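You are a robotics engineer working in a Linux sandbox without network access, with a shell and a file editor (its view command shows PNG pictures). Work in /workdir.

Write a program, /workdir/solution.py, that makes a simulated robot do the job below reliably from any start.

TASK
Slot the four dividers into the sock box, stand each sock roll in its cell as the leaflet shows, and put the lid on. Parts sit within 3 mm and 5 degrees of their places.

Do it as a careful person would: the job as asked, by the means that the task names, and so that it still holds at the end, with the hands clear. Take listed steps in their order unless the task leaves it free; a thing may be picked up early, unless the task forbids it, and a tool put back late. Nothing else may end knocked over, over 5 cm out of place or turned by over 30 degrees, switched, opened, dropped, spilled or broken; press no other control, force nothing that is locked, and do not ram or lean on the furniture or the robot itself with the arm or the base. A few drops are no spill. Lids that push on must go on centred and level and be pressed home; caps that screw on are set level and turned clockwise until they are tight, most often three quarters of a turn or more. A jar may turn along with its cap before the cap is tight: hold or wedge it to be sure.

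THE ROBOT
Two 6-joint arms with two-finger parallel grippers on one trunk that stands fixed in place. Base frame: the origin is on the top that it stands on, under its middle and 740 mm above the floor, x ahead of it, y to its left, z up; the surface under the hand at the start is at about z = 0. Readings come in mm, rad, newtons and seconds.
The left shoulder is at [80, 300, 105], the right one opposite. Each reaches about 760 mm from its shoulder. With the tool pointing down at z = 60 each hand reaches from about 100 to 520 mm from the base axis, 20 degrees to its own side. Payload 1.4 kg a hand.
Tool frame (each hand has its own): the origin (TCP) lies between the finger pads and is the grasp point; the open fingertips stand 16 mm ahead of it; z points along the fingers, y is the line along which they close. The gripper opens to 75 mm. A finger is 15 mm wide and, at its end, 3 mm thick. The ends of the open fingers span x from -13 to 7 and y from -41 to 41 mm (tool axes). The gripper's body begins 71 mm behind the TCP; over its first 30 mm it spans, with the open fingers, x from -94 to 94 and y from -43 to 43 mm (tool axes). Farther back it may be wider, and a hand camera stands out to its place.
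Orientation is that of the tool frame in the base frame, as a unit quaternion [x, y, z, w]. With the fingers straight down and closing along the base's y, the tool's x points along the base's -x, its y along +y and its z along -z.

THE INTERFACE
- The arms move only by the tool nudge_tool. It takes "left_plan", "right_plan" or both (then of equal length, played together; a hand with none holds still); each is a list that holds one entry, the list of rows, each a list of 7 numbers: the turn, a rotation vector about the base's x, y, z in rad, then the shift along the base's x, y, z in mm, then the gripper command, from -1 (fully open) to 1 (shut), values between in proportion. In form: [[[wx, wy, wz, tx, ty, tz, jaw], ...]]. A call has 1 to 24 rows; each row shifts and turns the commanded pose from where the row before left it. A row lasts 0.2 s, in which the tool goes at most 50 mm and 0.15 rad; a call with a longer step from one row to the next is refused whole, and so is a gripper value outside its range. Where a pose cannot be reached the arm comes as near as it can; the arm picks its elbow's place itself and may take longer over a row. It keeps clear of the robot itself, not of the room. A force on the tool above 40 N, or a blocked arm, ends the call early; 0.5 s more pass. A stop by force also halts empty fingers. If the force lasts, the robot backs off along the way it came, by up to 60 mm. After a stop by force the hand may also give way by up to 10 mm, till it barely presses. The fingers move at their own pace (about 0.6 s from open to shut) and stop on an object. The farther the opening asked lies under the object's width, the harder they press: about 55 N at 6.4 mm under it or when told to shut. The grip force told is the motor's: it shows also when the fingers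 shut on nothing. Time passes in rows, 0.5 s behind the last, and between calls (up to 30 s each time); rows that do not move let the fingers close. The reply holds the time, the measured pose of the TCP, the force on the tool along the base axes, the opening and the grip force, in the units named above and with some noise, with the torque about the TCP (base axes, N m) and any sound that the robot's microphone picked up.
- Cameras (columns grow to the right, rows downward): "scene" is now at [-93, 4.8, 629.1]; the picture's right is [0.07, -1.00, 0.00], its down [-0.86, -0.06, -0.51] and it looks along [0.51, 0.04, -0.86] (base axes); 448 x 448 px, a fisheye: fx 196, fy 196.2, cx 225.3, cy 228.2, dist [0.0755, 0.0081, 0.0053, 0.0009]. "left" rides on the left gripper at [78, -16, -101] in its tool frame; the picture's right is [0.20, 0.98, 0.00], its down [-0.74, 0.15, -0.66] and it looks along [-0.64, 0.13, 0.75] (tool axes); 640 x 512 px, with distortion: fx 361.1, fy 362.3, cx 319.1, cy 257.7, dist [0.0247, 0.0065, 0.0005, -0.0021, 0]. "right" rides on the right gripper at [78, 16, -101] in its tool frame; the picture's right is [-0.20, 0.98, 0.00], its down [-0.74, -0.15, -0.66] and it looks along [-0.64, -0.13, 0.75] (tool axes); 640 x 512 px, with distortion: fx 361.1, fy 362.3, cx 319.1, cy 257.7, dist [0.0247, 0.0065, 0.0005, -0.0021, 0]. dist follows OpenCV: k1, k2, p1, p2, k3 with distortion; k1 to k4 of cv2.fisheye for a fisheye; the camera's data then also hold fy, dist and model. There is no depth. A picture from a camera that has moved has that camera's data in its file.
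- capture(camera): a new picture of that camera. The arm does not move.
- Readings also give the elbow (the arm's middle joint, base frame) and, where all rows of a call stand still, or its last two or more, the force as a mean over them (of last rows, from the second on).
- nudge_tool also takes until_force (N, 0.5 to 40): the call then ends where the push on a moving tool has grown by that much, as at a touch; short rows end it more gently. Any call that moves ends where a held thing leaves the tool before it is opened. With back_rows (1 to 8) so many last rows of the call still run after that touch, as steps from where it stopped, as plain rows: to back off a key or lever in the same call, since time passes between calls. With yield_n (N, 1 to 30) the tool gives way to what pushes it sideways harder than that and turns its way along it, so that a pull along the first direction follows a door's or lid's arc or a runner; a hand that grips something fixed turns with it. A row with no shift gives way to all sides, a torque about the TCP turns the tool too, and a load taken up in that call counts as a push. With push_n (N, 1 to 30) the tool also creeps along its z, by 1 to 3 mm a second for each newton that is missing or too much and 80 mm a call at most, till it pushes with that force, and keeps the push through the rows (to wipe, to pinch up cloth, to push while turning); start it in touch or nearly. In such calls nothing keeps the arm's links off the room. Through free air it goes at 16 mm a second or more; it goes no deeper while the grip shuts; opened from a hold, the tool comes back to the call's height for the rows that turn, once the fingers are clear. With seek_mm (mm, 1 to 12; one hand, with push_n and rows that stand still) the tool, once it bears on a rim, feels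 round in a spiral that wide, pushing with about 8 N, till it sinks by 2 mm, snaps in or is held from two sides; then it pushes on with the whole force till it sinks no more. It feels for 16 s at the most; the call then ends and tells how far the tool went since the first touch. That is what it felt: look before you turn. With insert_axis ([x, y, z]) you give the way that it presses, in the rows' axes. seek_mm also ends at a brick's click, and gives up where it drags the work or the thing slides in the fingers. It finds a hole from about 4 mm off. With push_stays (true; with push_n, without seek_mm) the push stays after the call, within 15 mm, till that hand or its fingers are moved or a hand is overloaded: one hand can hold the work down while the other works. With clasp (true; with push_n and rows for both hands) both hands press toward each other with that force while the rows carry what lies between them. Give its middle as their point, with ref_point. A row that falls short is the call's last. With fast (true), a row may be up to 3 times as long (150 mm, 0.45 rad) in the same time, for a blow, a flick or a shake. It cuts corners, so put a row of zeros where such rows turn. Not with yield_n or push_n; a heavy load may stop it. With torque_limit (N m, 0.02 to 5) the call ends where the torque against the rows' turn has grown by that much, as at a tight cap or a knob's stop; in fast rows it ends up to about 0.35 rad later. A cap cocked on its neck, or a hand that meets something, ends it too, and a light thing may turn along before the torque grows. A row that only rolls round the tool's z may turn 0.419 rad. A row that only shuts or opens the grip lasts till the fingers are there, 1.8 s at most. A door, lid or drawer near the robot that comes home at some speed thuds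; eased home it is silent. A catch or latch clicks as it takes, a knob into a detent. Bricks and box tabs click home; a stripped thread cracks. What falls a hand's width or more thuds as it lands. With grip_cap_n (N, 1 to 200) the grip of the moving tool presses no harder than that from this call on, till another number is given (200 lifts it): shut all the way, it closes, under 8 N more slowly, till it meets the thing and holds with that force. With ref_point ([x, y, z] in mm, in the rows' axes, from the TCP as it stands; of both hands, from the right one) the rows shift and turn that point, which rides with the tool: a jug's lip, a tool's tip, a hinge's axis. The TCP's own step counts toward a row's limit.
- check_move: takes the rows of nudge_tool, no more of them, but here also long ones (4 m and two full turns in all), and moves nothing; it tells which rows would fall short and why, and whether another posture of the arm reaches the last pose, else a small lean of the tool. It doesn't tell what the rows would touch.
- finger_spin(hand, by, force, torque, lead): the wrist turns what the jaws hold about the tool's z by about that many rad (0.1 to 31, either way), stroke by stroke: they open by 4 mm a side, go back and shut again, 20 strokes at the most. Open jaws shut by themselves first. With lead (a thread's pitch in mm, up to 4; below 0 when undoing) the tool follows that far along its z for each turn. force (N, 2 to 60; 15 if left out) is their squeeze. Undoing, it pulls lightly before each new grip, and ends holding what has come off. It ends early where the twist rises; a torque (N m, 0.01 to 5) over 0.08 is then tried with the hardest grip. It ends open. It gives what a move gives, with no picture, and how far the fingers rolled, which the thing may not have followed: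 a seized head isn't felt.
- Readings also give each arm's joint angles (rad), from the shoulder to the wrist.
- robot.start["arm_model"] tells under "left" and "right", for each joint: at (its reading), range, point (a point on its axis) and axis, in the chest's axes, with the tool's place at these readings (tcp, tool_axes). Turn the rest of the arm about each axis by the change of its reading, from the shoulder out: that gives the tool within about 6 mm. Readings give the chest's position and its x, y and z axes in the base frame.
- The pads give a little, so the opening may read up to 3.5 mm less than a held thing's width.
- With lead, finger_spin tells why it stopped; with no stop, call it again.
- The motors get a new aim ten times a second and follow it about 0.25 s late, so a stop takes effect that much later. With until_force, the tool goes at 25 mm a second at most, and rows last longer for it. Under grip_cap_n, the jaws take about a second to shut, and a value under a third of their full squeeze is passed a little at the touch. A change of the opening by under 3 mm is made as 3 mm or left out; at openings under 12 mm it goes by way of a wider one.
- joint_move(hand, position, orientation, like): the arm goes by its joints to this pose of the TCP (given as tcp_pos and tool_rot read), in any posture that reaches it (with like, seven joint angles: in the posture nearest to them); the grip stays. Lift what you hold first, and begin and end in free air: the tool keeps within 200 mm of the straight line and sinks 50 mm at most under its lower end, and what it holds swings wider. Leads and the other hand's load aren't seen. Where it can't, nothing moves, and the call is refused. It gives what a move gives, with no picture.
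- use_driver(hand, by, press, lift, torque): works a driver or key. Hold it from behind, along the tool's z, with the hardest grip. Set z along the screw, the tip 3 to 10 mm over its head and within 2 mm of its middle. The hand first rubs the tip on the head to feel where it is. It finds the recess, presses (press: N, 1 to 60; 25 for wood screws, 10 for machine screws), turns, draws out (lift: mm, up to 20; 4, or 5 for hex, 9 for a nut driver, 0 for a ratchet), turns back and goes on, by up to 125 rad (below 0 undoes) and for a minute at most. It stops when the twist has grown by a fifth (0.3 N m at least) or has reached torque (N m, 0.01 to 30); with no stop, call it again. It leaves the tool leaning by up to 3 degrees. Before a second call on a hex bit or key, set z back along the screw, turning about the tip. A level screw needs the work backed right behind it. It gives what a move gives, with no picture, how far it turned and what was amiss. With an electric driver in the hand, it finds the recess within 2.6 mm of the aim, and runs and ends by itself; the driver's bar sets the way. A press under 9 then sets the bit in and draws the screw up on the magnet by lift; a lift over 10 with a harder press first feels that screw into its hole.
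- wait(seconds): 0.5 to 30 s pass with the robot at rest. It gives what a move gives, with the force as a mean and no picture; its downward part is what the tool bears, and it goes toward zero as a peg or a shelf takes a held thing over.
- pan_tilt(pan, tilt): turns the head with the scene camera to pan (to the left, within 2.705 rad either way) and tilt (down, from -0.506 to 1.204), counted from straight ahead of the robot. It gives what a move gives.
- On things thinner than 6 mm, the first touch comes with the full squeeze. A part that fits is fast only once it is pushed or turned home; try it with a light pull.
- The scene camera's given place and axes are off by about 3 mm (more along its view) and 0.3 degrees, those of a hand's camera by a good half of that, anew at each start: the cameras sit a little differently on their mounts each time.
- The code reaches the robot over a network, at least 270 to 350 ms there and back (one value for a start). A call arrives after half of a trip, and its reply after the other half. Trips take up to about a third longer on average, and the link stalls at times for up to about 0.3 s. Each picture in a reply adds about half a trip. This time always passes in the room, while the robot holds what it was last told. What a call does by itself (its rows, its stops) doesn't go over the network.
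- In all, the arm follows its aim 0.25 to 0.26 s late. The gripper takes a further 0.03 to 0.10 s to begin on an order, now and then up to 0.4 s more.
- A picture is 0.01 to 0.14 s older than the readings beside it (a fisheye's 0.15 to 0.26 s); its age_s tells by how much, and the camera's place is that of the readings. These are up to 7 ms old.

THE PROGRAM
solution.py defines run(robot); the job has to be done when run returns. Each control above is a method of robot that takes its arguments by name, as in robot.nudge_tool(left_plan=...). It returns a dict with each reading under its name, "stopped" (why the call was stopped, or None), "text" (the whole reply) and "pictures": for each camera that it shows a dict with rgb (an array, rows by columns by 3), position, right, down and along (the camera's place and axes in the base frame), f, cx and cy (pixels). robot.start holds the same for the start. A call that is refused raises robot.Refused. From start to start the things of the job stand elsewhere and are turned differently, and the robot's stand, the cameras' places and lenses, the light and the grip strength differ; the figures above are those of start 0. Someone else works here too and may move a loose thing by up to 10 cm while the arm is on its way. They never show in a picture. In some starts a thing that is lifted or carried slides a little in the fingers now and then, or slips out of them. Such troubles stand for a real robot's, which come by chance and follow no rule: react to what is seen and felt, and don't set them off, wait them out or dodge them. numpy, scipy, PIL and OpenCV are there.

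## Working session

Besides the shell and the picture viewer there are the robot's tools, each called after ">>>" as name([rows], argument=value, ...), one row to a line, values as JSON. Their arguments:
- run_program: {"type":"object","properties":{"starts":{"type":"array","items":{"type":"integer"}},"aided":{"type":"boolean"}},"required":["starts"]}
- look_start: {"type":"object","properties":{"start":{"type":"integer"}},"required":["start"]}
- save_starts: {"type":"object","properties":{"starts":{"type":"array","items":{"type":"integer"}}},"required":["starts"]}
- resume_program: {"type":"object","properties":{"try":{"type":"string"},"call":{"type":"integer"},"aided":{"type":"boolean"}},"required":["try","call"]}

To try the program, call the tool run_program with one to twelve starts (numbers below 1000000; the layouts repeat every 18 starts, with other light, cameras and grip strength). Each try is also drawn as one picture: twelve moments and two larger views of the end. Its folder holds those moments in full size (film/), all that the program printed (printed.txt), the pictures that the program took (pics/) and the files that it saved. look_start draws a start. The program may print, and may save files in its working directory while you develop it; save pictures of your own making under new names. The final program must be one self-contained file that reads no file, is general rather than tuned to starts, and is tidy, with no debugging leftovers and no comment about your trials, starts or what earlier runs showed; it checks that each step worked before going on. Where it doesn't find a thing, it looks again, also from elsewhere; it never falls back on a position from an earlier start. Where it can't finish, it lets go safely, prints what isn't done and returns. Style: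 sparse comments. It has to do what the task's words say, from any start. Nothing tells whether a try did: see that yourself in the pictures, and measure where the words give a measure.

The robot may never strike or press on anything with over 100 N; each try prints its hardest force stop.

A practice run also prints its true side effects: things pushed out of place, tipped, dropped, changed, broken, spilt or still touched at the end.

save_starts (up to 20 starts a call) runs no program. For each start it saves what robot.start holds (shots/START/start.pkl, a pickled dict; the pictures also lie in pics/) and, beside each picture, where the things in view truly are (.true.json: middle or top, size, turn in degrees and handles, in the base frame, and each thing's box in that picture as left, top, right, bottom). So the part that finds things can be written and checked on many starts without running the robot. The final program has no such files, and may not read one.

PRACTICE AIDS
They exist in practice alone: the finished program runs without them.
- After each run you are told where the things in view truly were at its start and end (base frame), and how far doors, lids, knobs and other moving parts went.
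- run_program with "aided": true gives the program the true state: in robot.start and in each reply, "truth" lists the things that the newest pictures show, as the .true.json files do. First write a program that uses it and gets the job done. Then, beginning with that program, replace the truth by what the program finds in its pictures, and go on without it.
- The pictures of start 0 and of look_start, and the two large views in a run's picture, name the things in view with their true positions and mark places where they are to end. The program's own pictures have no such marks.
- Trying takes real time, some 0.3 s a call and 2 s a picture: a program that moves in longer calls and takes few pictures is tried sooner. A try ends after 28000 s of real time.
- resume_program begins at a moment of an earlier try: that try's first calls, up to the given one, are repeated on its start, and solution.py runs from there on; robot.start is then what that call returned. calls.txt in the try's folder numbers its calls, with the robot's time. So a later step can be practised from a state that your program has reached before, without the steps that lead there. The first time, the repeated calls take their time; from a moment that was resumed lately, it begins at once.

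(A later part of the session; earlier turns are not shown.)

```bash
cd /workdir && cat src/f_job.py
```

```text
# ---------------------------------------------------------------- the job

SLOTS = [(Divider, 'long', upright([s * PITCH[0] / 2, 0, FLOOR], np.pi / 2)) for s in (1, -1)]
SLOTS += [(Divider, 'short', upright([0, s * PITCH[1] / 2, FLOOR])) for s in (-1, 1)]
CELLS = [frame(p) for p in level(grid([1, 0, -1], [1, 0, -1]) * PITCH, FLOOR)]
COVER = (Lid, 'box', frame(Z * (RIM - LID_PLUG)))
GROUND = level(MAP, 0)
# A fallen divider's frames, but for its roll, where the left hand gives it to the right one and where it gets it back.
MEET = upright([360, 160, 141], -110 * DEG), upright([376, 76, 176], -98 * DEG) @ frame(R=rot(-Y * 20 * DEG))


class NoView(Trouble):
    """The arm cannot get its camera there."""


class Job:
    def __init__(self, robot):
        self.robot, self.rng, self.setbacks = robot, np.random.default_rng(0), 0
        self.left, self.right = self.arms = [Arm(robot, name, np.array([0, 0, 105.0])) for name in ('left', 'right')]
        self.box = self.sheet = self.plan = None
        self.parts, self.fixtures, self.samples, self.box_lost = [], [], {}, True

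    # ---- the room

    def loose(self, kind):
        return [part for part in self.parts if isinstance(part, kind) and part.seat is None]

    def seated(self, place):
        return next((part for part in self.parts if part.seat is not None and np.allclose(part.seat[:3, 3], place[:3, 3])), None)

    def replace(self, old, new=()):
        self.parts = [part for part in self.parts if part not in old] + list(new)

    def other(self, arm):
        return self.right if arm is self.left else self.left

    def solids(self, arm, but=None):
        solids = MAST + self.other(arm).body() + self.fixtures + ([] if self.box is None else border(self.box, WALL, RIM))
        return solids + [solid for part in self.parts if part not in (but, arm.held) for solid in part.solids()]

    def vary(self, n):
        """Costs that lead to other choices after a setback."""
        return self.rng.random(n) * 8 * self.setbacks

    def park(self, arm):
        if np.abs(arm.q[0] + 125 * DEG) > 0.1:
            for raised in arm.raised[[2, 4]] if self.sheet is None else arm.raised[[4]]:
                arm.travel(np.r_[-125 * DEG, raised[1:]], self.solids(arm))

    def travel(self, arm, q):
        self.park(self.other(arm))
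        arm.travel(q, self.solids(arm))

    def survey(self):
        """Looks over the table with the arms out of the way."""
        for pan, tilt in np.roll([(0.3, 1.0), (0.6, 0.9), (0.0, 1.1)], -(self.setbacks // 2), 0).tolist():
            for arm in self.arms:
                self.park(arm)
            self.robot.pan_tilt(pan=pan, tilt=tilt)
            view = View(self.robot.capture(camera='scene')['pictures']['scene'])
            colour = np.median(view.sample(view.rgb, grid(np.arange(60, 260, 8), np.arange(-200, 150, 8), [0]))[0], 0)
            view.balance(colour)
            view.cover(MAST + self.left.body() + self.right.body())
            if self.box_lost and (T := find_box(view)) is not None:
                self.set_box(T)
            if self.box is None:
                continue
            view.cover([block(self.box, BOX, RIM)])
            if self.sheet is None and (T := find_sheet(view, self.box)) is not None:
                wall = self.box @ frame(X * (apply(inv(self.box) @ T, Z * SHEET[1])[0] + 545))
                self.sheet, self.fixtures = T, [Solid(T @ frame([20, 0, SHEET[1] / 2]), [20, *SHEET / 2]), Solid(wall, [500, 3000, 3000])]
            if not self.seated(COVER[2]) and (T := find_lid(view)) is not None:
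                self.replace(self.loose(Lid), [Lid('box', T)])
            lids = [part.solids()[0] for part in self.parts if isinstance(part, Lid)]
            if self.sheet is not None and lids:
                break
        else:
            raise Trouble('box, lid or leaflet not found')
        wood = [block(self.box, BOX, RIM), *lids]
        limit = apply(inv(self.box), GROUND)[..., 0] < (inv(self.box) @ self.sheet)[0, 3] + 100
        self.top = table_top(view, limit, np.min([solid.gap(GROUND) for solid in [*wood, post([0, 0], 70, 1)]], 0) < 40)
        view.cover(lids + [Solid(self.sheet @ frame(Z * SHEET[1] / 2), [0, *SHEET / 2])])
        far = np.linalg.norm(MAP - self.box[:2, 3], axis=2) / 2000
        self.rack = GROUND[self.top][(rack_hints(view) - far)[self.top].argmax()]
        self.hints = roll_hints(view) - far
        self.unseen = self.top & (apply(inv(self.sheet), GROUND)[..., 0] < -20) & (wood[0].gap(GROUND + Z * 5) > 20)
        for roll in self.loose(Roll):
            self.unseen &= np.linalg.norm(GROUND - roll.T[:3, 3], axis=2) > 45
        for arm in self.arms:
            self.samples.setdefault(arm.name, [colour])

    def set_box(self, T):
        if self.box is not None:
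            T = T @ upright([0, 0, 0], np.pi * (T[:3, 0] @ self.box[:3, 0] < 0))
            for arm in self.arms:
                arm.forget(T, flat(1.5, 7))
            for part in self.parts:
                if part.seat is not None:
                    part.T = T @ inv(self.box) @ part.T
        self.box, self.box_lost = T, False

    # ---- the hands' cameras

    def look(self, arm, need_box=False):
        """Takes a picture, and from it what it shows of the box and the rolls."""
        samples, held = self.samples[arm.name], arm.held
        view = arm.look(self.robot.capture(camera=arm.name)['pictures'][arm.name], np.median(samples, 0))
        view.bare = view.free.copy()
        view.cover(MAST + self.other(arm).body() + arm.stand)
        if held:
            held.T = arm.pose() @ arm.hold
            view.cover(held.opaque(), 10)
        P = GROUND[::3, ::3][self.top[::3, ::3]]
        P = P[(block(self.box, BOX, RIM).gap(P + Z) > 60) & (np.linalg.norm(P - view.T[:3, 3], axis=1) < 450)]
        colour, free = view.sample(view.rgb, P)
        grey = free & (np.abs(view.sample(view.tone, P)[0]) < [0.8, 0.2, 0.2]).all(1)
        if grey.sum() > 20 and not isinstance(held, Lid):
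            samples += list(colour[grey][::8])
            view.balance(np.median(samples, 0))
        if held or not self.seated(COVER[2]):
            if not arm.fix(view, box_edges, self.box).good and need_box:
                self.box_lost = True
                raise Trouble('the box is not where it was')
        if not held:
            self.note_rolls(view)
        return view

    def note_rolls(self, view):
        free, view.free = view.free, view.bare.copy()
        view.cover([block(self.box @ frame(Z * ROLL_H), BOX, RIM - ROLL_H), Solid(self.sheet @ frame(Z * 185), [0, SHEET[0] / 2, 115]), MAST[0]])
        others = [block(self.box, BOX, RIM), block(self.sheet @ frame(R=rot(-Y * SHEET_LEAN)) @ frame(X * 200), [200, SHEET[0] / 2], 10)]
        view.cover([lid.solids()[1] for lid in self.loose(Lid)], 4)
        eye, seen = view.T[:3, 3], []
        for p, score, tone in spirals(view, frame(level(eye + unit(view.T[:3, 2] * [1, 1, 0]) * 120, ROLL_H)), 280):
            if min(tone_gap(tone, name) for name in SOCKS) < 4 and min(solid.gap(level(p, 5)) for solid in others) > ROLL_R / 2:
                near = [roll for roll in self.loose(Roll) if np.linalg.norm((roll.T[:3, 3] - p)[:2]) < 40]
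                if any(roll in seen for roll in near):
                    continue
                roll = near[0] if near else Roll(None, None)
                roll.T, roll.tones, roll.score = frame(level(p, 0)), (*roll.tones, tone), max(score, roll.score)
                self.replace(near, [roll])
                seen.append(roll)
        sight = cv2.erode(view.free & free, np.ones((75, 75)), borderValue=0)

        def plain(P, reach):
            return view.sample(sight, level(P, ROLL_H))[0] * (np.linalg.norm(level(P, ROLL_H) - eye, axis=-1) < reach) > 0

        self.replace([roll for roll in self.loose(Roll) if roll not in seen and plain(roll.T[None, :3, 3], 260)[0]])
        self.unseen &= ~plain(GROUND, 330)
        view.free, view.rolls = free, seen

    def view(self, arm, P, yaw=None, dist=280, angle=26, need_box=False):
        """Looks at a point from about that far, along about that yaw."""
        if yaw is None:
            yaw = np.arctan2(*(P - arm.kin.base)[1::-1])
        options = grid(np.arange(-180, 180, 12), np.arange(0, 46, 5), [0.8, 0.9, 1, 1.12, 1.25])
        options = options[np.argsort(np.abs(options - [0, 10, 1]) @ [1, 0.5, 100] + 10 * self.vary(len(options)))]
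        sight = dist * np.array([-np.sin(angle * DEG), 0.1 * arm.side, np.cos(angle * DEG)])
        self.park(self.other(arm))
        arm.opening = 0.0 if arm.held else 75.0
        for batch in np.array_split(options, 15):
            poses = [tool_at([0, 0, 0], yaw + turn * DEG, lean * DEG) for turn, lean, _ in batch]
            q = arm.solve([shifted(T, P - apply(T, arm.mount[:3, 3] + k * sight)) for T, k in zip(poses, batch[:, 2])])
            good = (arm.kin.margin(q) > 0.06) & (arm.gaps(q, self.solids(arm)) > [18, ROLL_H + 18]).all(1)
            if good.any():
                self.travel(arm, q[good.argmax()])
                return self.look(arm, need_box)
        raise NoView(f'no view for the {arm.name} arm')

    def calibrate(self, arm):
        """Learns where the arm truly is, from several views of the box."""
        if not arm.calibrated:
            P = apply(self.box, [0, 0, RIM])
            P -= unit((P - arm.kin.base) * [1, 1, 0]) * np.clip(np.linalg.norm(P - arm.kin.base) - 480, 0, 100)
            for turn in (-5, 50, -60):
                self.view(arm, P, np.arctan2(*(P - arm.kin.base)[1::-1]) + turn * DEG, need_box=True)
            arm.calibrated = True

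    def read_leaflet(self):
        if not self.setbacks:
            self.survey()
        self.calibrate(self.left)
        for turn, dist in ((0, 300), (15, 340), (-15, 270)):
            self.plan = read_panel(self.view(self.left, apply(self.sheet, PANEL), yaw_of(self.sheet) + turn * DEG, dist, 20), self.sheet)
            if self.plan:
                return
        self.sheet = None
        raise Trouble('cannot read the leaflet')

    # ---- taking and setting down

    def rate(self, arm, poses, lift, solids, width):
        """What each pose of the tool costs, if it is also to rise straight from there."""
        q = arm.solve(poses)
        margin = np.minimum(arm.kin.margin(q), arm.kin.margin(arm.solve([shifted(T, Z * lift) for T in poses])))
        cost, good = np.full(len(q), np.inf), margin > 0.04
        if good.any():
            gap = (arm.gaps(q[good], solids, width) - [0, 5]).min(1)
            cost[good] = np.where(gap > 0.5, 60 * np.exp(-gap / 4) + 40 * np.exp(-margin[good] / 0.12) + 3 * np.abs(q[good, 4:]).sum(1), np.inf)
        return cost

    def choose(self, arm, part, T, final=True):
        """To set a part down at T: the cost, the tool's frame in the part's and the turn of T that suit the arm best."""
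        self.park(self.other(arm))
        best, solids, ends = (np.inf, None, None), self.solids(arm, part), part.turned(T)
        for lean in part.leans:
            if abs(lean) / 2 < best[0]:
                costs, grasps = zip(*part.grasps(lean * DEG, final))
                costs = abs(lean) / 2 + self.vary(len(costs)) + costs + self.rate(arm, [part.T @ G for G in grasps], 15, solids, part.opening)
                pairs = [(k, E) for k in np.argsort(costs)[:max(3, 40 // len(ends))] if costs[k] < best[0] for E in ends]
                if pairs:
                    total = costs[[k for k, _ in pairs]] + self.rate(arm, [E @ grasps[k] for k, E in pairs], part.lift if final else 15, solids, part.width + 9)
                    k, E = pairs[total.argmin()]
                    best = min(best, (total.min(), grasps[k], E), key=lambda b: b[0])
        return best

    def locate(self, part, view):
        if isinstance(part, Roll):
            found = part in view.rolls
        else:
            fit = fit_along(view, part.edges, part.T, spread([0.4, 0.4, 2], [8, 8 if isinstance(part, Lid) else 4, 3]))
            if found := fit.hits > 40 and fit.share > 0.65:
                part.T = levelled(fit.T, fit.T[2, 3])
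        if not found:
            self.forget(part)
            raise Trouble(f'the {part} is not where it was')

    def hover(self, arm, part, G):
        """Goes to where the camera sees what the tool would grasp."""
        arm.opening = min(part.opening + 35, 75.0)
        options = [arm.way_up(part.T @ G, 60, back)[-1] for back in (25, 12, 0, -15)]
        self.travel(arm, options[np.minimum(arm.gaps(options, self.solids(arm))[:, 0], 8).argmax()])

    def take(self, arm, part, T, final=True):
        """Grasps a part so that it can be set down at T, and returns T as it has to be turned for that."""
        for _ in range(6):
            cost, G, end = self.choose(arm, part, T, final)
            if final and cost > 58 and self.relay(part, T, cost - 12):
                continue
            if G is None:
                break
            before = part.T
            self.hover(arm, part, G)
            self.locate(part, self.look(arm))
            if np.linalg.norm((part.T - before)[:3, 3]) < 12 and self.rate(arm, [part.T @ G], 15, self.solids(arm, part), part.opening)[0] < np.inf:
                self.grasp(arm, part, G)
                return end
        raise Trouble(f'no grasp on the {part}')

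    def approach(self, arm, T, opening):
        way = arm.way_up(T, 30)
        arm.grip(opening)
        arm.glide(arm.pose(way[-1]))
        arm.settle(arm.pose(way[-1]), near=1.5, turn=0.012)
        arm.follow(way[-3::-2], 12)
        arm.settle(T, near=0.8, turn=0.008)

    def grasp(self, arm, part, G):
        self.approach(arm, part.T @ G, part.opening)
        self.close(arm, part, G, part.width)
        part.taken = G

    def close(self, arm, part, G, width):
        arm.grip(0.0)
        if abs(arm.width + 1 - width) > 1.5 + width / 12:
            arm.grip(min(max(arm.width, width) + 11, 75.0))
            raise Trouble(f'the {part} is not in the fingers')
        if part.seat is None:
            part.origin = part.T
        arm.held, arm.hold, part.fallen = part, inv(arm.pose()) @ part.T, None
        if isinstance(part, Divider):
            arm.hold = twist(untwist(arm.hold @ G) * [0, 1, 0, 1, 0, 1]) @ inv(G)
        else:
            arm.hold[1, 3] -= apply(arm.hold, G[2, 3] * Z)[1]

    def release(self, arm):
        part = arm.held
        part.T = arm.pose() @ arm.hold
        arm.grip(arm.width + 10)
        arm.held = None
        arm.rise()

    def lift(self, arm, height=95.0):
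        """Goes up. A divider is turned askew as soon as it can be, or it would jam between the walls."""
        if isinstance(arm.held, Divider) and not arm.held.lying and (T := arm.pose() @ arm.hold)[2, 3] < 76:
            if block(self.box, BOX, RIM).gap(T[:3, 3]) < 0:
                for z in np.arange(T[2, 3] + 5, 64, 5):
                    arm.glide(levelled(T, z) @ inv(arm.hold), 4, 0)
                arm.glide(levelled(T, 70) @ self.askew(arm, T) @ inv(arm.hold), 10, 0)
< truncated lines 292-435 >
...(len(poses))
        cost += 250 * np.sqrt(np.where(free, wood, 0.1).mean(1)) + np.abs(places) @ [0.1, 0, 1]
        if cost.min() == np.inf:
            raise Trouble(f'no grasp on the {part}')
        T, arm.opening = poses[cost.argmin()], 68.0
        part.T = part.T @ upright([0, 0, 0], np.pi * (places[cost.argmin(), 0] > 0))
        self.travel(arm, arm.way_up(T, 80)[-1])
        self.approach(arm, shifted(T, Z * 12), 68.0)
        T = shifted(T, Z * arm.sink(T, np.arange(9, -15, -2), 3.5))
        arm.grip(0.0)
        if by_faces := arm.width < TALL / 2 and abs(part.T[2, 2]) > 0.25:  # a steep one is righted by the fingers
            part.T = rolled(part.T, -np.arctan(part.T[2, 1] / part.T[2, 2]))
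        self.close(arm, part, inv(part.T) @ T, part.width if by_faces else TALL)
        arm.glide(shifted(arm.pose(), Z * 20), 8, 0)
        arm.rise()

    def hand_over(self, giver, T, G):
        """Holds a divider out at T, rolled as suits both arms, and grasps it at G with the other hand."""
        taker, part, ready = self.other(giver), giver.held, G @ frame([30, 0, -60])
        options = np.array([rolled(T, roll * DEG) for roll in range(0, 360, 4)])
        q = giver.solve(options @ inv(giver.hold))
        margins = [giver.kin.margin(q)] + [taker.kin.margin(taker.solve(options @ end)) for end in (ready, G)]
        self.travel(giver, q[np.min(margins, 0).argmax()])
        part.T, taker.opening = giver.pose() @ giver.hold, 50.0
        taker.travel(taker.solve([part.T @ ready])[0], self.solids(taker))
        view = self.look(taker)
        view.free = view.bare
        if (fit := fit_along(view, divider_edges(part.name, True), part.T, spread(1.5, 5))).share > 0.6:
            part.T = fit.T
        taker.glide(part.T @ G)
        taker.settle(part.T @ G, near=0.8, turn=0.008)
        self.close(taker, part, G, part.width)
        giver.grip(giver.width + 22)
        giver.held = None
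        giver.glide(giver.pose() @ frame(-Z * 40))

    def stand_up(self, part):
        """The left hand picks up a lying divider; the right one takes it by an end, turns it upright and gives it back."""
        if not (self.left.held or self.right.held):
            lies, part.T = part.T, self.box @ part.seat
            _, G, end = self.choose(self.left, part, part.T)
            flip = upright([0, 0, 0], np.pi * (G[0, 3] > 0))
            part.T, part.seat, part.taken = lies, inv(self.box) @ end @ flip, flip @ G
            self.calibrate(self.right)
            self.take_lying(self.left, part)
        if self.left.held:
            self.hand_over(self.left, MEET[0], frame([part.half - 12, 0, TALL / 2], rot(-Y * np.pi / 2) @ rot(Z * np.pi)))
        self.hand_over(self.right, MEET[1], part.taken)
        part.lying = False

    # ---- rolls

    def name_rolls(self):
        """Names the loose rolls by their tones, and returns the names that are left over."""
        rolls, names = self.loose(Roll), [name for name in SOCKS if not any(part.seat is not None and part.name == name for part in self.parts)]
        cost = np.array([tone_gap(np.median(roll.tones, 0) + 0.1 * X, name) for roll in rolls for name in names]).reshape(len(rolls), len(names))
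        for roll in rolls:
            roll.name = None
        for i, j in zip(*linear_sum_assignment(np.minimum(cost, 5) ** 2)):
            rolls[i].name = names[j] if cost[i, j] < 4 and cost[i, j] < cost[i].min() + 1.2 else None
        return set(names) - {roll.name for roll in rolls}

    def find_rolls(self):
        """Looks at the likeliest places till every roll has been seen clearly."""
        far, arm = np.linalg.norm(GROUND - self.left.kin.base, axis=2) > 620, self.left
        far |= (MAP < [70 if self.setbacks % 2 == 0 else 400, 0]).all(-1)
        for _ in range(40):
            missing, unsure = self.name_rolls(), [roll for roll in self.loose(Roll) if roll.score < 0.33]
            if missing and self.unseen.any():
                k, unsure = np.where(self.unseen, self.hints + 0.2 * (far == (arm is self.right)), -9).argmax(), []
            elif unsure:
                k = np.linalg.norm(GROUND - unsure[0].T[:3, 3], axis=2).argmin()
            else:
                return
            P, arm = GROUND.reshape(-1, 3)[k], self.arms[int(far.flat[k])]
            self.unseen &= np.linalg.norm(GROUND - P, axis=2) > 40
            self.calibrate(arm)
            with suppress(NoView):
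                self.view(arm, P + Z * ROLL_H, dist=240, angle=27)
            self.replace([roll for roll in unsure[:1] if roll.score < 0.33])

    def pick_roll(self, name, T):
        self.find_rolls()
        return next((roll for roll in self.loose(Roll) if roll.name == name), None)

    def stands(self, arm, roll):
        T = self.box @ roll.seat
        view = self.view(arm, apply(self.box, roll.seat[:3, 3] * [0.7, 0.7, 0] + Z * (FLOOR + ROLL_H)), dist=230, need_box=True)
        found = spirals(view, shifted(T, Z * ROLL_H), 25)
        if not found:
            raise Trouble(f'the {roll} is not seen in its cell')
        roll.T = frame(found[0][0] - Z * ROLL_H, T[:3, :3])
        if not roll.checked:
            arm.centre(0.4 * np.clip((roll.T - T)[:3, 3] @ (T @ roll.taken)[:3, 1], -2, 2))
        return np.linalg.norm((roll.T - T)[:3, 3]) < (2.1 if roll.checked else 1.6)

    # ---- lid

    def pick_lid(self, name, T):
        for lid in self.loose(Lid):
            for _ in range(4):
                self.locate(lid, self.view(self.left, apply(lid.T, Z * LID_TOP), dist=330, angle=25))
                if self.choose(self.left, lid, T)[1] is not None:
                    break
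                self.drag(self.left, lid)
            return lid

    def drag(self, arm, lid):
        """Pulls the lid nearer, with the shut fingers hooked behind a corner of its frame."""
        def tool(p, twirl):
            out = (p - arm.kin.base) * [1, 1, 0]
            lean = np.clip(np.linalg.norm(out) - 430, 0, 225) / 4.5 * DEG
            return tool_at(p, np.arctan2(out[1], out[0]), lean) @ upright(-Z * (16 + 4 * lean), twirl)

        pulls, solids = [], self.solids(arm, lid)
        for corner in apply(lid.T, level(grid([1, -1], [1, -1]) * (BOX - LID_BAR - 3), LID_TOP)):
            ahead = unit((corner - lid.T[:3, 3]) * [1, 1, 0])
            for heading, length in grid(np.arange(-60, 61, 10) * DEG, np.arange(30, 151, 20)):
                b = corner + length * rot(Z * heading) @ ahead
                T = upright(b, heading - 2 * np.arctan(np.tan(heading / 2) * np.exp(-length / 290))) @ frame(-corner) @ lid.T
                if min(solid.gap(apply(T, lid.balls[:, :3])).min() for solid in solids + [post(self.rack, 65, 20)]) > 15:
                    pulls.append((max(np.linalg.norm(T[:3, 3] - arm.kin.base), 600) + length / 10, corner - 14 * ahead, b, T))
        for _, a, b, T in sorted(pulls, key=lambda pull: pull[0]):
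            for twirl in np.array([0, 45, -45, 90, -90]) * DEG:
                q = arm.solve([tool(p, twirl) for p in np.linspace(a, b, 9)])
                if arm.kin.margin(q).min() > 0.06 and arm.gaps(q, solids + lid.solids()[1:], 0.0)[:, 0].min() > 10:
                    way = arm.way_up(tool(a + Z * 12, twirl), 70)
                    self.travel(arm, way[-1])
                    arm.grip(0.0)
                    arm.follow(way[-2::-1], 15)
                    arm.settle(arm.pose(way[0]), near=1.5, turn=0.012)
                    depth = arm.sink(tool(a, twirl), np.arange(10, -18, -2), 3) - 4
                    for p in np.linspace(a, b, 17)[1:]:
                        arm.glide(tool(p + Z * depth, twirl), 4, 0)
                    lid.T = T
                    return arm.rise()
        raise Trouble('the lid is out of reach')

    def cover(self, arm, end):
        """Lowers the held lid centred and level, and presses it home."""
        def tool(height):
            return shifted(end, Z * height) @ inv(arm.hold)

        arm.rise(100)
        self.travel(arm, arm.solve([tool(35)])[0])
        arm.hold = self.in_hand(arm, lid_edges, spread(2, [1, 1, 2]))
        arm.glide(tool(30), 10)
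        self.look(arm, need_box=True)
        arm.glide(tool(14), 8)
        arm.hold = self.in_hand(arm, lid_edges, spread(1.5, 1))
        arm.settle(tool(9), arm.hold[:3, 3], 0.5, 0.004, 8)
        arm.sink(tool(0), [7, 5.5, 4, 2.5, 1], 7)
        for d in [*ring(3, 0, 6), X * 3]:
            arm.glide(shifted(tool(0), d), 3, 0)
        left = arm.sink(tool(0), np.arange(-1, -14, -2), 7)
        arm.glide(tool(left), 3, 0)
        self.release(arm)

    def covers(self, arm, lid):
        T = self.box @ lid.seat
        fit = Fit(self.view(arm, apply(T, Z * LID_TOP)), lid_edges, T, spread(2, 6), 45)
        if fit.share < 0.65:
            raise Trouble('the lid is not seen on the box')
        lid.T = fit.T
        off = untwist(inv(T) @ fit.T)
        return np.linalg.norm(off[:3]) < 0.9 * DEG and np.linalg.norm(off[3:5]) < 5 and off[5] < 0.8

    # ---- steps and setbacks

    def by_box(self, part):
        return block(self.box, BOX, RIM).gap(apply(part.T, part.balls[:, :3])).min() < 0

    def landings(self, arm, part):
        """Frames in which the camera finds a part below the place where it fell, the best first."""
        T, out = part.fallen, part.fallen[:3, 3] - arm.kin.base
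        if isinstance(part, Roll):
            T = shifted(T, Z * (FLOOR + ROLL_H))
            found = spirals(self.view(arm, T[:3, 3], dist=230), T, 60)
            return [frame(p - Z * ROLL_H, T[:3, :3]) for p, _, tone in found if tone_gap(tone, part.name) < 4]
        if isinstance(part, Lid):
            views = [self.view(arm, apply(T, Z * 45), np.arctan2(*out[1::-1]) + turn * DEG, 365 + turn / 2 + 30 * ((self.setbacks - 1) % 3), 22) for turn in (-30, 30)]
            tip, C = np.cross(Z, unit((T - self.box)[:3, 3])), spread([2, 2, 3], [22, 22, 3])
            guesses = [frame(T[:3, 3] + Z * z, rot(tip * tilt * DEG) @ T[:3, :3]) for z, tilt in [(0, 0), (20, 6), (45, 20), (RIM, 0), (RIM, 4)] * 12]
            pairs = [fit_twice(views, lid_edges, guess @ twist(self.rng.multivariate_normal(np.zeros(6), C)), C) for guess in guesses]
            return [b.T for a, b in sorted(pairs, key=lambda pair: -pair[0].hits - pair[1].hits) if min(a.share, b.share) > 0.6 and a.hits + b.hits > 200]
        across = np.cross(Z, T[:3, 0])
        yaw = np.arctan2(*(across * (across @ out))[1::-1]) + 60 * DEG * (self.setbacks % 3 - 1)
        views = [self.view(arm, level(T[:3, 3], 45), yaw + turn * DEG, 300 + turn / 2 + 25 * min(self.setbacks, 4), 22) for turn in (-30, 30)]
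        known = [solid for other in self.parts if other.fallen is None and not isinstance(other, Roll) for solid in other.opaque()]
        return find_fallen(views, part.name, T, known + border(self.box, WALL, RIM) + [block(self.box, BOX - WALL, FLOOR)], self.rng)

    def trace(self, arm, part):
        """Finds a part that has fallen. One that isn't seen is searched for afresh, unless it may be lying across the box."""
        others = [other.T for other in self.parts if type(other) is type(part) and other.fallen is None]
        for T in self.landings(arm, part):
            if all(np.linalg.norm(apply(other - T, Z * TALL / 2)) > 15 for other in others):
                part.T, part.lying = T, isinstance(part, Divider) and T[2, 2] < 0.92
                return
        if isinstance(part, Roll) or self.setbacks > 1 and not self.by_box(part):
            self.forget(part)
        raise Trouble(f'the {part} has fallen and is not seen')

    def forget(self, part):
        """Gives a part's place up; a divider stays on record, for it may have to be picked up where it was."""
        part.seat = None
        if not isinstance(part, Divider):
            self.replace([part])

    def retake(self, arm, part):
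        part.opening = np.clip(part.opening, 26, 58)
        _, G, end = self.choose(arm, part, self.box @ part.seat)
        if G is not None:
            part.taken, part.seat = G, inv(self.box) @ end
        if part.taken is None:
            raise Trouble(f'no grasp on the {part}')
        self.hover(arm, part, part.taken)
        self.grasp(arm, part, part.taken)

    def assemble(self, kind, name, place):
        """Brings a part to its place in the box, and sets it anew till it is seen to sit there."""
        pick, put, sits = {Divider: (self.pick_divider, self.slot, self.slotted), Roll: (self.pick_roll, self.carry, self.stands),
                           Lid: (self.pick_lid, self.cover, self.covers)}[kind]
        arm, part = self.left, self.seated(place)
        self.calibrate(arm)
        if not part:
            if not (part := pick(name, self.box @ place)):
                raise Trouble(f'the {kind(name, place)} was not found')
            part.seat = inv(self.box) @ self.take(arm, part, self.box @ place) if part.fallen is None else place
        if part.fallen is not None:
            self.trace(arm, part)
            if not part.lying:
                self.retake(arm, part)
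        if part.lying:
            self.stand_up(part)
        for _ in range(7):
            if arm.held:
                put(arm, self.box @ part.seat)
            if not arm.held:
                if sits(arm, part):
                    part.checked = True
                    return
                self.retake(arm, part)
        raise Trouble(f'the {part} does not go into its place')

    def recover(self, arm, keep):
        """Lifts the hand. What it holds is put back, unless it is on its way to the box and is to be kept."""
        arm.read(self.robot.wait(seconds=1))
        part = arm.held
        if arm.dropped():
            arm.held, part.T = None, levelled(arm.pose() @ arm.hold)
            part.fallen = part.T
            if part.seat is None or isinstance(part, Roll) and not self.by_box(part):
                self.forget(part)
        self.lift(arm)
        if arm.held and not part.lying and (part.seat is None or not keep):
            part.seat = None
            self.carry(arm, part.origin)

    def attempt(self, step, *args):
        """Tries a step, after each setback with a new look over the table; tells whether it worked."""
        for setbacks in range(8):
            self.setbacks = setbacks
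            try:
                if setbacks:
                    for arm in self.arms:
                        self.recover(arm, setbacks < 3)
                    self.survey()
                step(*args)
                return True
            except Exception as trouble:
                self.complain(trouble)
        return False

    def complain(self, trouble):
        print(f'Setback: {trouble}')

    def withdraw(self, arm):
        with suppress(Exception):
            self.recover(arm, False)
        with suppress(Exception):
            if arm.held:
                arm.sink(arm.pose(), np.arange(-4, -240, -4), 3)
                self.release(arm)
            self.park(arm)
```

```bash
cd /workdir && sed -n 285,440p src/f_job.py
```

```text
    def lift(self, arm, height=95.0):
        """Goes up. A divider is turned askew as soon as it can be, or it would jam between the walls."""
        if isinstance(arm.held, Divider) and not arm.held.lying and (T := arm.pose() @ arm.hold)[2, 3] < 76:
            if block(self.box, BOX, RIM).gap(T[:3, 3]) < 0:
                for z in np.arange(T[2, 3] + 5, 64, 5):
                    arm.glide(levelled(T, z) @ inv(arm.hold), 4, 0)
                arm.glide(levelled(T, 70) @ self.askew(arm, T) @ inv(arm.hold), 10, 0)
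            arm.glide(shifted(arm.pose(), Z * 15), 10, 0)
        arm.rise(height)

    def askew(self, arm, T):
        options = [upright([0, 0, 0], yaw * DEG) for yaw in (-15, 15)]
        return max(options, key=lambda R: arm.kin.margin(arm.solve([levelled(T, 92) @ R @ inv(arm.hold)]))[0])

    def in_hand(self, arm, model, C, over_box=False):
        """Measures how the held part sits in the fingers; C tells how it may have slid about them."""
        view, A = self.look(arm, over_box), adjoint(frame(inv(arm.hold)[:3, 3]))
        view.free, T, C = view.bare, arm.pose() @ arm.hold, A @ C @ A.T
        if (fit := Fit(view, model, T, C, 30)).share > 0.5:
            return inv(arm.pose()) @ fit.T
        if over_box:  # wood hardly shows against wood
            return arm.hold
        if (fit := fit_along(view, model, T, 4 * C)).share > 0.6:
            return inv(arm.pose()) @ fit.T
        raise Trouble(f'the {arm.held} is not seen in the fingers')

    def carry(self, arm, end):
        """Sets the held part down, by feel for the height."""
        T = end @ inv(arm.hold)
        if np.linalg.norm((arm.pose() - T)[:2, 3]) > 15:
            self.lift(arm, 92)
            self.travel(arm, arm.way_up(T, 96 - end[2, 3])[-1])
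            self.look(arm, arm.held.seat is not None)
        way = arm.way_up(shifted(T, Z * 5), max((arm.pose() - T)[2, 3] - 5, 0))
        arm.follow(way[-2::-1], 15)
        left = arm.sink(T, [2.5, 0, -2.5, -5, -7.5], 1.5)
        arm.settle(shifted(T, Z * (left + 1.5)), arm.hold[:3, 3], 0.6, 0.008, 8)
        self.release(arm)

    def spots(self, part):
        """Free places near a part: for a divider along its own line, for a roll anywhere in good reach."""
        solids = self.solids(self.left, part) + self.left.stand + [block(self.box, BOX, RIM)]
        if not isinstance(part, Roll):
            spots = [part.T @ frame(X * d) for d in (70, -70)]
            return [T for T in spots if min(solid.gap(apply(T, part.balls[:, :3])).min() for solid in solids) > 15]
        P = GROUND[::6, ::6][self.top[::6, ::6]]
        P = P[np.abs(np.linalg.norm(P - self.left.kin.base, axis=1) - 335) < 85]
        room = np.min([solid.gap(P + Z * 5) for solid in solids + [post(self.rack, 110, 20)]], 0) - ROLL_R
        cost = np.linalg.norm(P - part.T[:3, 3], axis=1) + 20 * np.maximum(45 - room, 0) + 3 * np.maximum(120 - P[:, 0], 0)
        return [frame(p) for p in P[room > 20][np.argsort(cost[room > 20])[:24:4]]]

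    def relay(self, part, T, limit):
        """Lets either arm move a part to a spot from which the left one brings it to T, if each costs less than the limit."""
        origin, options = part.T, []
        for spot in self.spots(part):
            part.T = spot
            onward = self.choose(self.left, part, T)[0]
            part.T = origin
            options += [((self.choose(arm, part, spot, False)[0], onward), arm, spot) for arm in self.arms if onward < limit]
        costs, arm, spot = min(options, key=lambda option: sum(option[0]), default=([np.inf], None, None))
        if max(costs) < limit:
            self.calibrate(arm)
            self.carry(arm, self.take(arm, part, spot, False))
            part.T = levelled(part.T, spot[2, 3])
        return max(costs) < limit

    # ---- dividers

    def find_dividers(self):
        T = upright(self.rack, yaw_of(self.box) + np.pi / 2)
        T = T @ upright([0, 0, 0], np.pi * (T[:3, 0] @ (self.rack - self.left.kin.base) < 0))
        views = []
        for x, y in ((0, 150), (-80, 70), (-30, 0), (-50, -60)):
            with suppress(NoView):
                views.append(self.view(self.left, apply(T, [x, y, TALL]), yaw_of(T), 280, 25))
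        found = find_dividers(views, T, lambda P: block(self.box, BOX, RIM).gap(P) > 8)
        known = sorted(self.loose(Divider), key=lambda part: -min((np.linalg.norm((T - part.T)[:3, 3]) for _, T in found), default=0))
        for part in known:  # those that are not found again have been knocked over
            part.fallen = part.T
        self.replace(known)
        for part in [Divider(kind, T) for kind, T in found] + known:
            if sum(other.name == part.name for other in self.parts) < 2:
                self.parts.append(part)

    def pick_divider(self, name, T):
        if self.setbacks or not any(part.name == name and part.fallen is None for part in self.loose(Divider)):
            self.find_dividers()
        return min((part for part in self.loose(Divider) if part.name == name), default=None,
                   key=lambda part: (part.fallen is not None, self.choose(self.left, part, T)[0]))

    def show_end(self, arm, q):
        """Swings the held divider from these joint angles till the camera sees its end against the bare table."""
        options = q + np.outer(sorted(np.arange(-90, 91, 5) * DEG, key=abs), np.eye(6)[0])
        T, end = arm.chain(options)[0], X * np.sign(arm.hold[0, 0]) * (arm.held.half - 10)
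        eye, ends = (T @ arm.mount)[:, :3, 3], [(T @ arm.hold @ frame(end + Z * z))[:, :3, 3] for z in (0, TALL)]
        behind = np.array([eye + (P - eye) * (eye[:, 2:] - z) / (eye - P)[:, 2:] for P in ends for z in (5, 40, 75)])
        clear = np.min([solid.gap(behind).min(0) for solid in self.solids(arm) + [block(self.box, BOX, RIM), post(self.rack, 110, 20)]], 0)
        good = (arm.kin.margin(options) > 0.02) & (arm.gaps(options, self.solids(arm))[:, 0] > 12)
        self.travel(arm, options[np.where(good, np.minimum(clear, 12), -99).argmax()])

    def slot(self, arm, end):
        """Brings the held divider in askew, turns it into line and lowers it; it is kept in hand if it sticks."""
        def tool(height, turn=frame()):
            return levelled(end, height) @ turn @ inv(arm.hold)

        part, slide = arm.held, spread([0.3, 2, 0.25], [3, 1.5, 2.5])
        mouth, edges = 55 if part.name == 'long' else 31, divider_edges(part.name, True)
        self.lift(arm, 86)
        askew = self.askew(arm, end)
        self.show_end(arm, arm.solve([tool(96, askew)])[0])
        arm.hold = self.in_hand(arm, edges, slide)
        arm.centre(apply(arm.hold, inv(arm.hold)[:3, 3] * [1, 0, 1])[1])
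        self.travel(arm, arm.solve([tool(96, askew)])[0])
        hold = self.in_hand(arm, edges, slide, True)
        part.slid = not part.slid and np.linalg.norm(untwist(inv(arm.hold) @ hold)[:3]) > 2.4 * DEG
        if part.slid:
            arm.hold = hold
            return
        if arm.sink(tool(0, askew), [90, 85, 80, 75], 4, 0.4) > 79:
            return
        arm.glide(tool(70, askew), 10, 0)
        arm.glide(tool(70), 10, 0)
        if part.astray(arm.pose() @ arm.hold, levelled(end, 70)) > 5:
            return
        arm.glide(tool(mouth + 12), 8, 0)
        self.look(arm, need_box=True)
        arm.sink(tool(mouth), [9, 6.5, 4, 2], 4, 0.4)
        if arm.sink(tool(mouth), [0, -2, -4, -7, -11, -16], 4) < -12 and arm.sink(tool(FLOOR), np.arange(mouth - 27, -16, -5), 6) < 6:
            self.release(arm)

    def slotted(self, arm, part):
        T = self.box @ part.seat
        across = T[:3, 1] * np.sign(T[:3, 1] @ (T[:3, 3] - arm.kin.base))
        view = self.view(arm, apply(T, Z * TALL), np.arctan2(*across[1::-1]), 250, 22, need_box=True)
        fit = Fit(view, divider_edges(part.name, True, TALL), T, spread([0.1, 2, 0.1], [0.3, 0.3, 5]), 25)
        if fit.share < 0.55:
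            raise Trouble(f'the {part} is not seen in its slot')
        part.T = fit.T
        return part.astray(fit.T, T) < 4

    def take_lying(self, arm, part):
        """Grasps a divider from above, where the fingertips come down on the least wood."""
        A, along = adjoint(frame(Z * TALL / 2)), part.T[:3, 0] * (part.T[:3, 0] @ (part.T[:3, 3] - arm.kin.base))
        view = self.view(arm, apply(part.T, Z * TALL / 2), np.arctan2(*along[1::-1]), 330, 30)
        if (fit := Fit(view, face_edges(part.name), part.T, A @ spread([6, 1, 1], [2, 2, 6]) @ A.T, 25)).share < 0.6:
            raise Trouble(f'the {part} does not lie as it seemed')
        part.T = fit.T
        places = grid(np.linspace(8 - part.half, part.half - 8, 31), [0, np.pi], [0, 15, -15])
        poses = [tool_at(apply(part.T, [x, 0, TALL / 2]), yaw_of(part.T) + yaw, lean * DEG) @ frame([2, 0, -14]) for x, yaw, lean in places]
        wood, free = view.sample(view.wood, np.array([apply(T, grid([-26, -16, -6, 4, 14], [-40, -32, 32, 40], [16])) for T in poses]))
        cost = self.rate(arm, [shifted(T, Z * 12) for T in poses], 15, self.solids(arm, part), 68.0) + self.vary(len(poses))
        cost += 250 * np.sqrt(np.where(free, wood, 0.1).mean(1)) + np.abs(places) @ [0.1, 0, 1]
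        if cost.min() == np.inf:
            raise Trouble(f'no grasp on the {part}')
        T, arm.opening = poses[cost.argmin()], 68.0
        part.T = part.T @ upright([0, 0, 0], np.pi * (places[cost.argmin(), 0] > 0))
```

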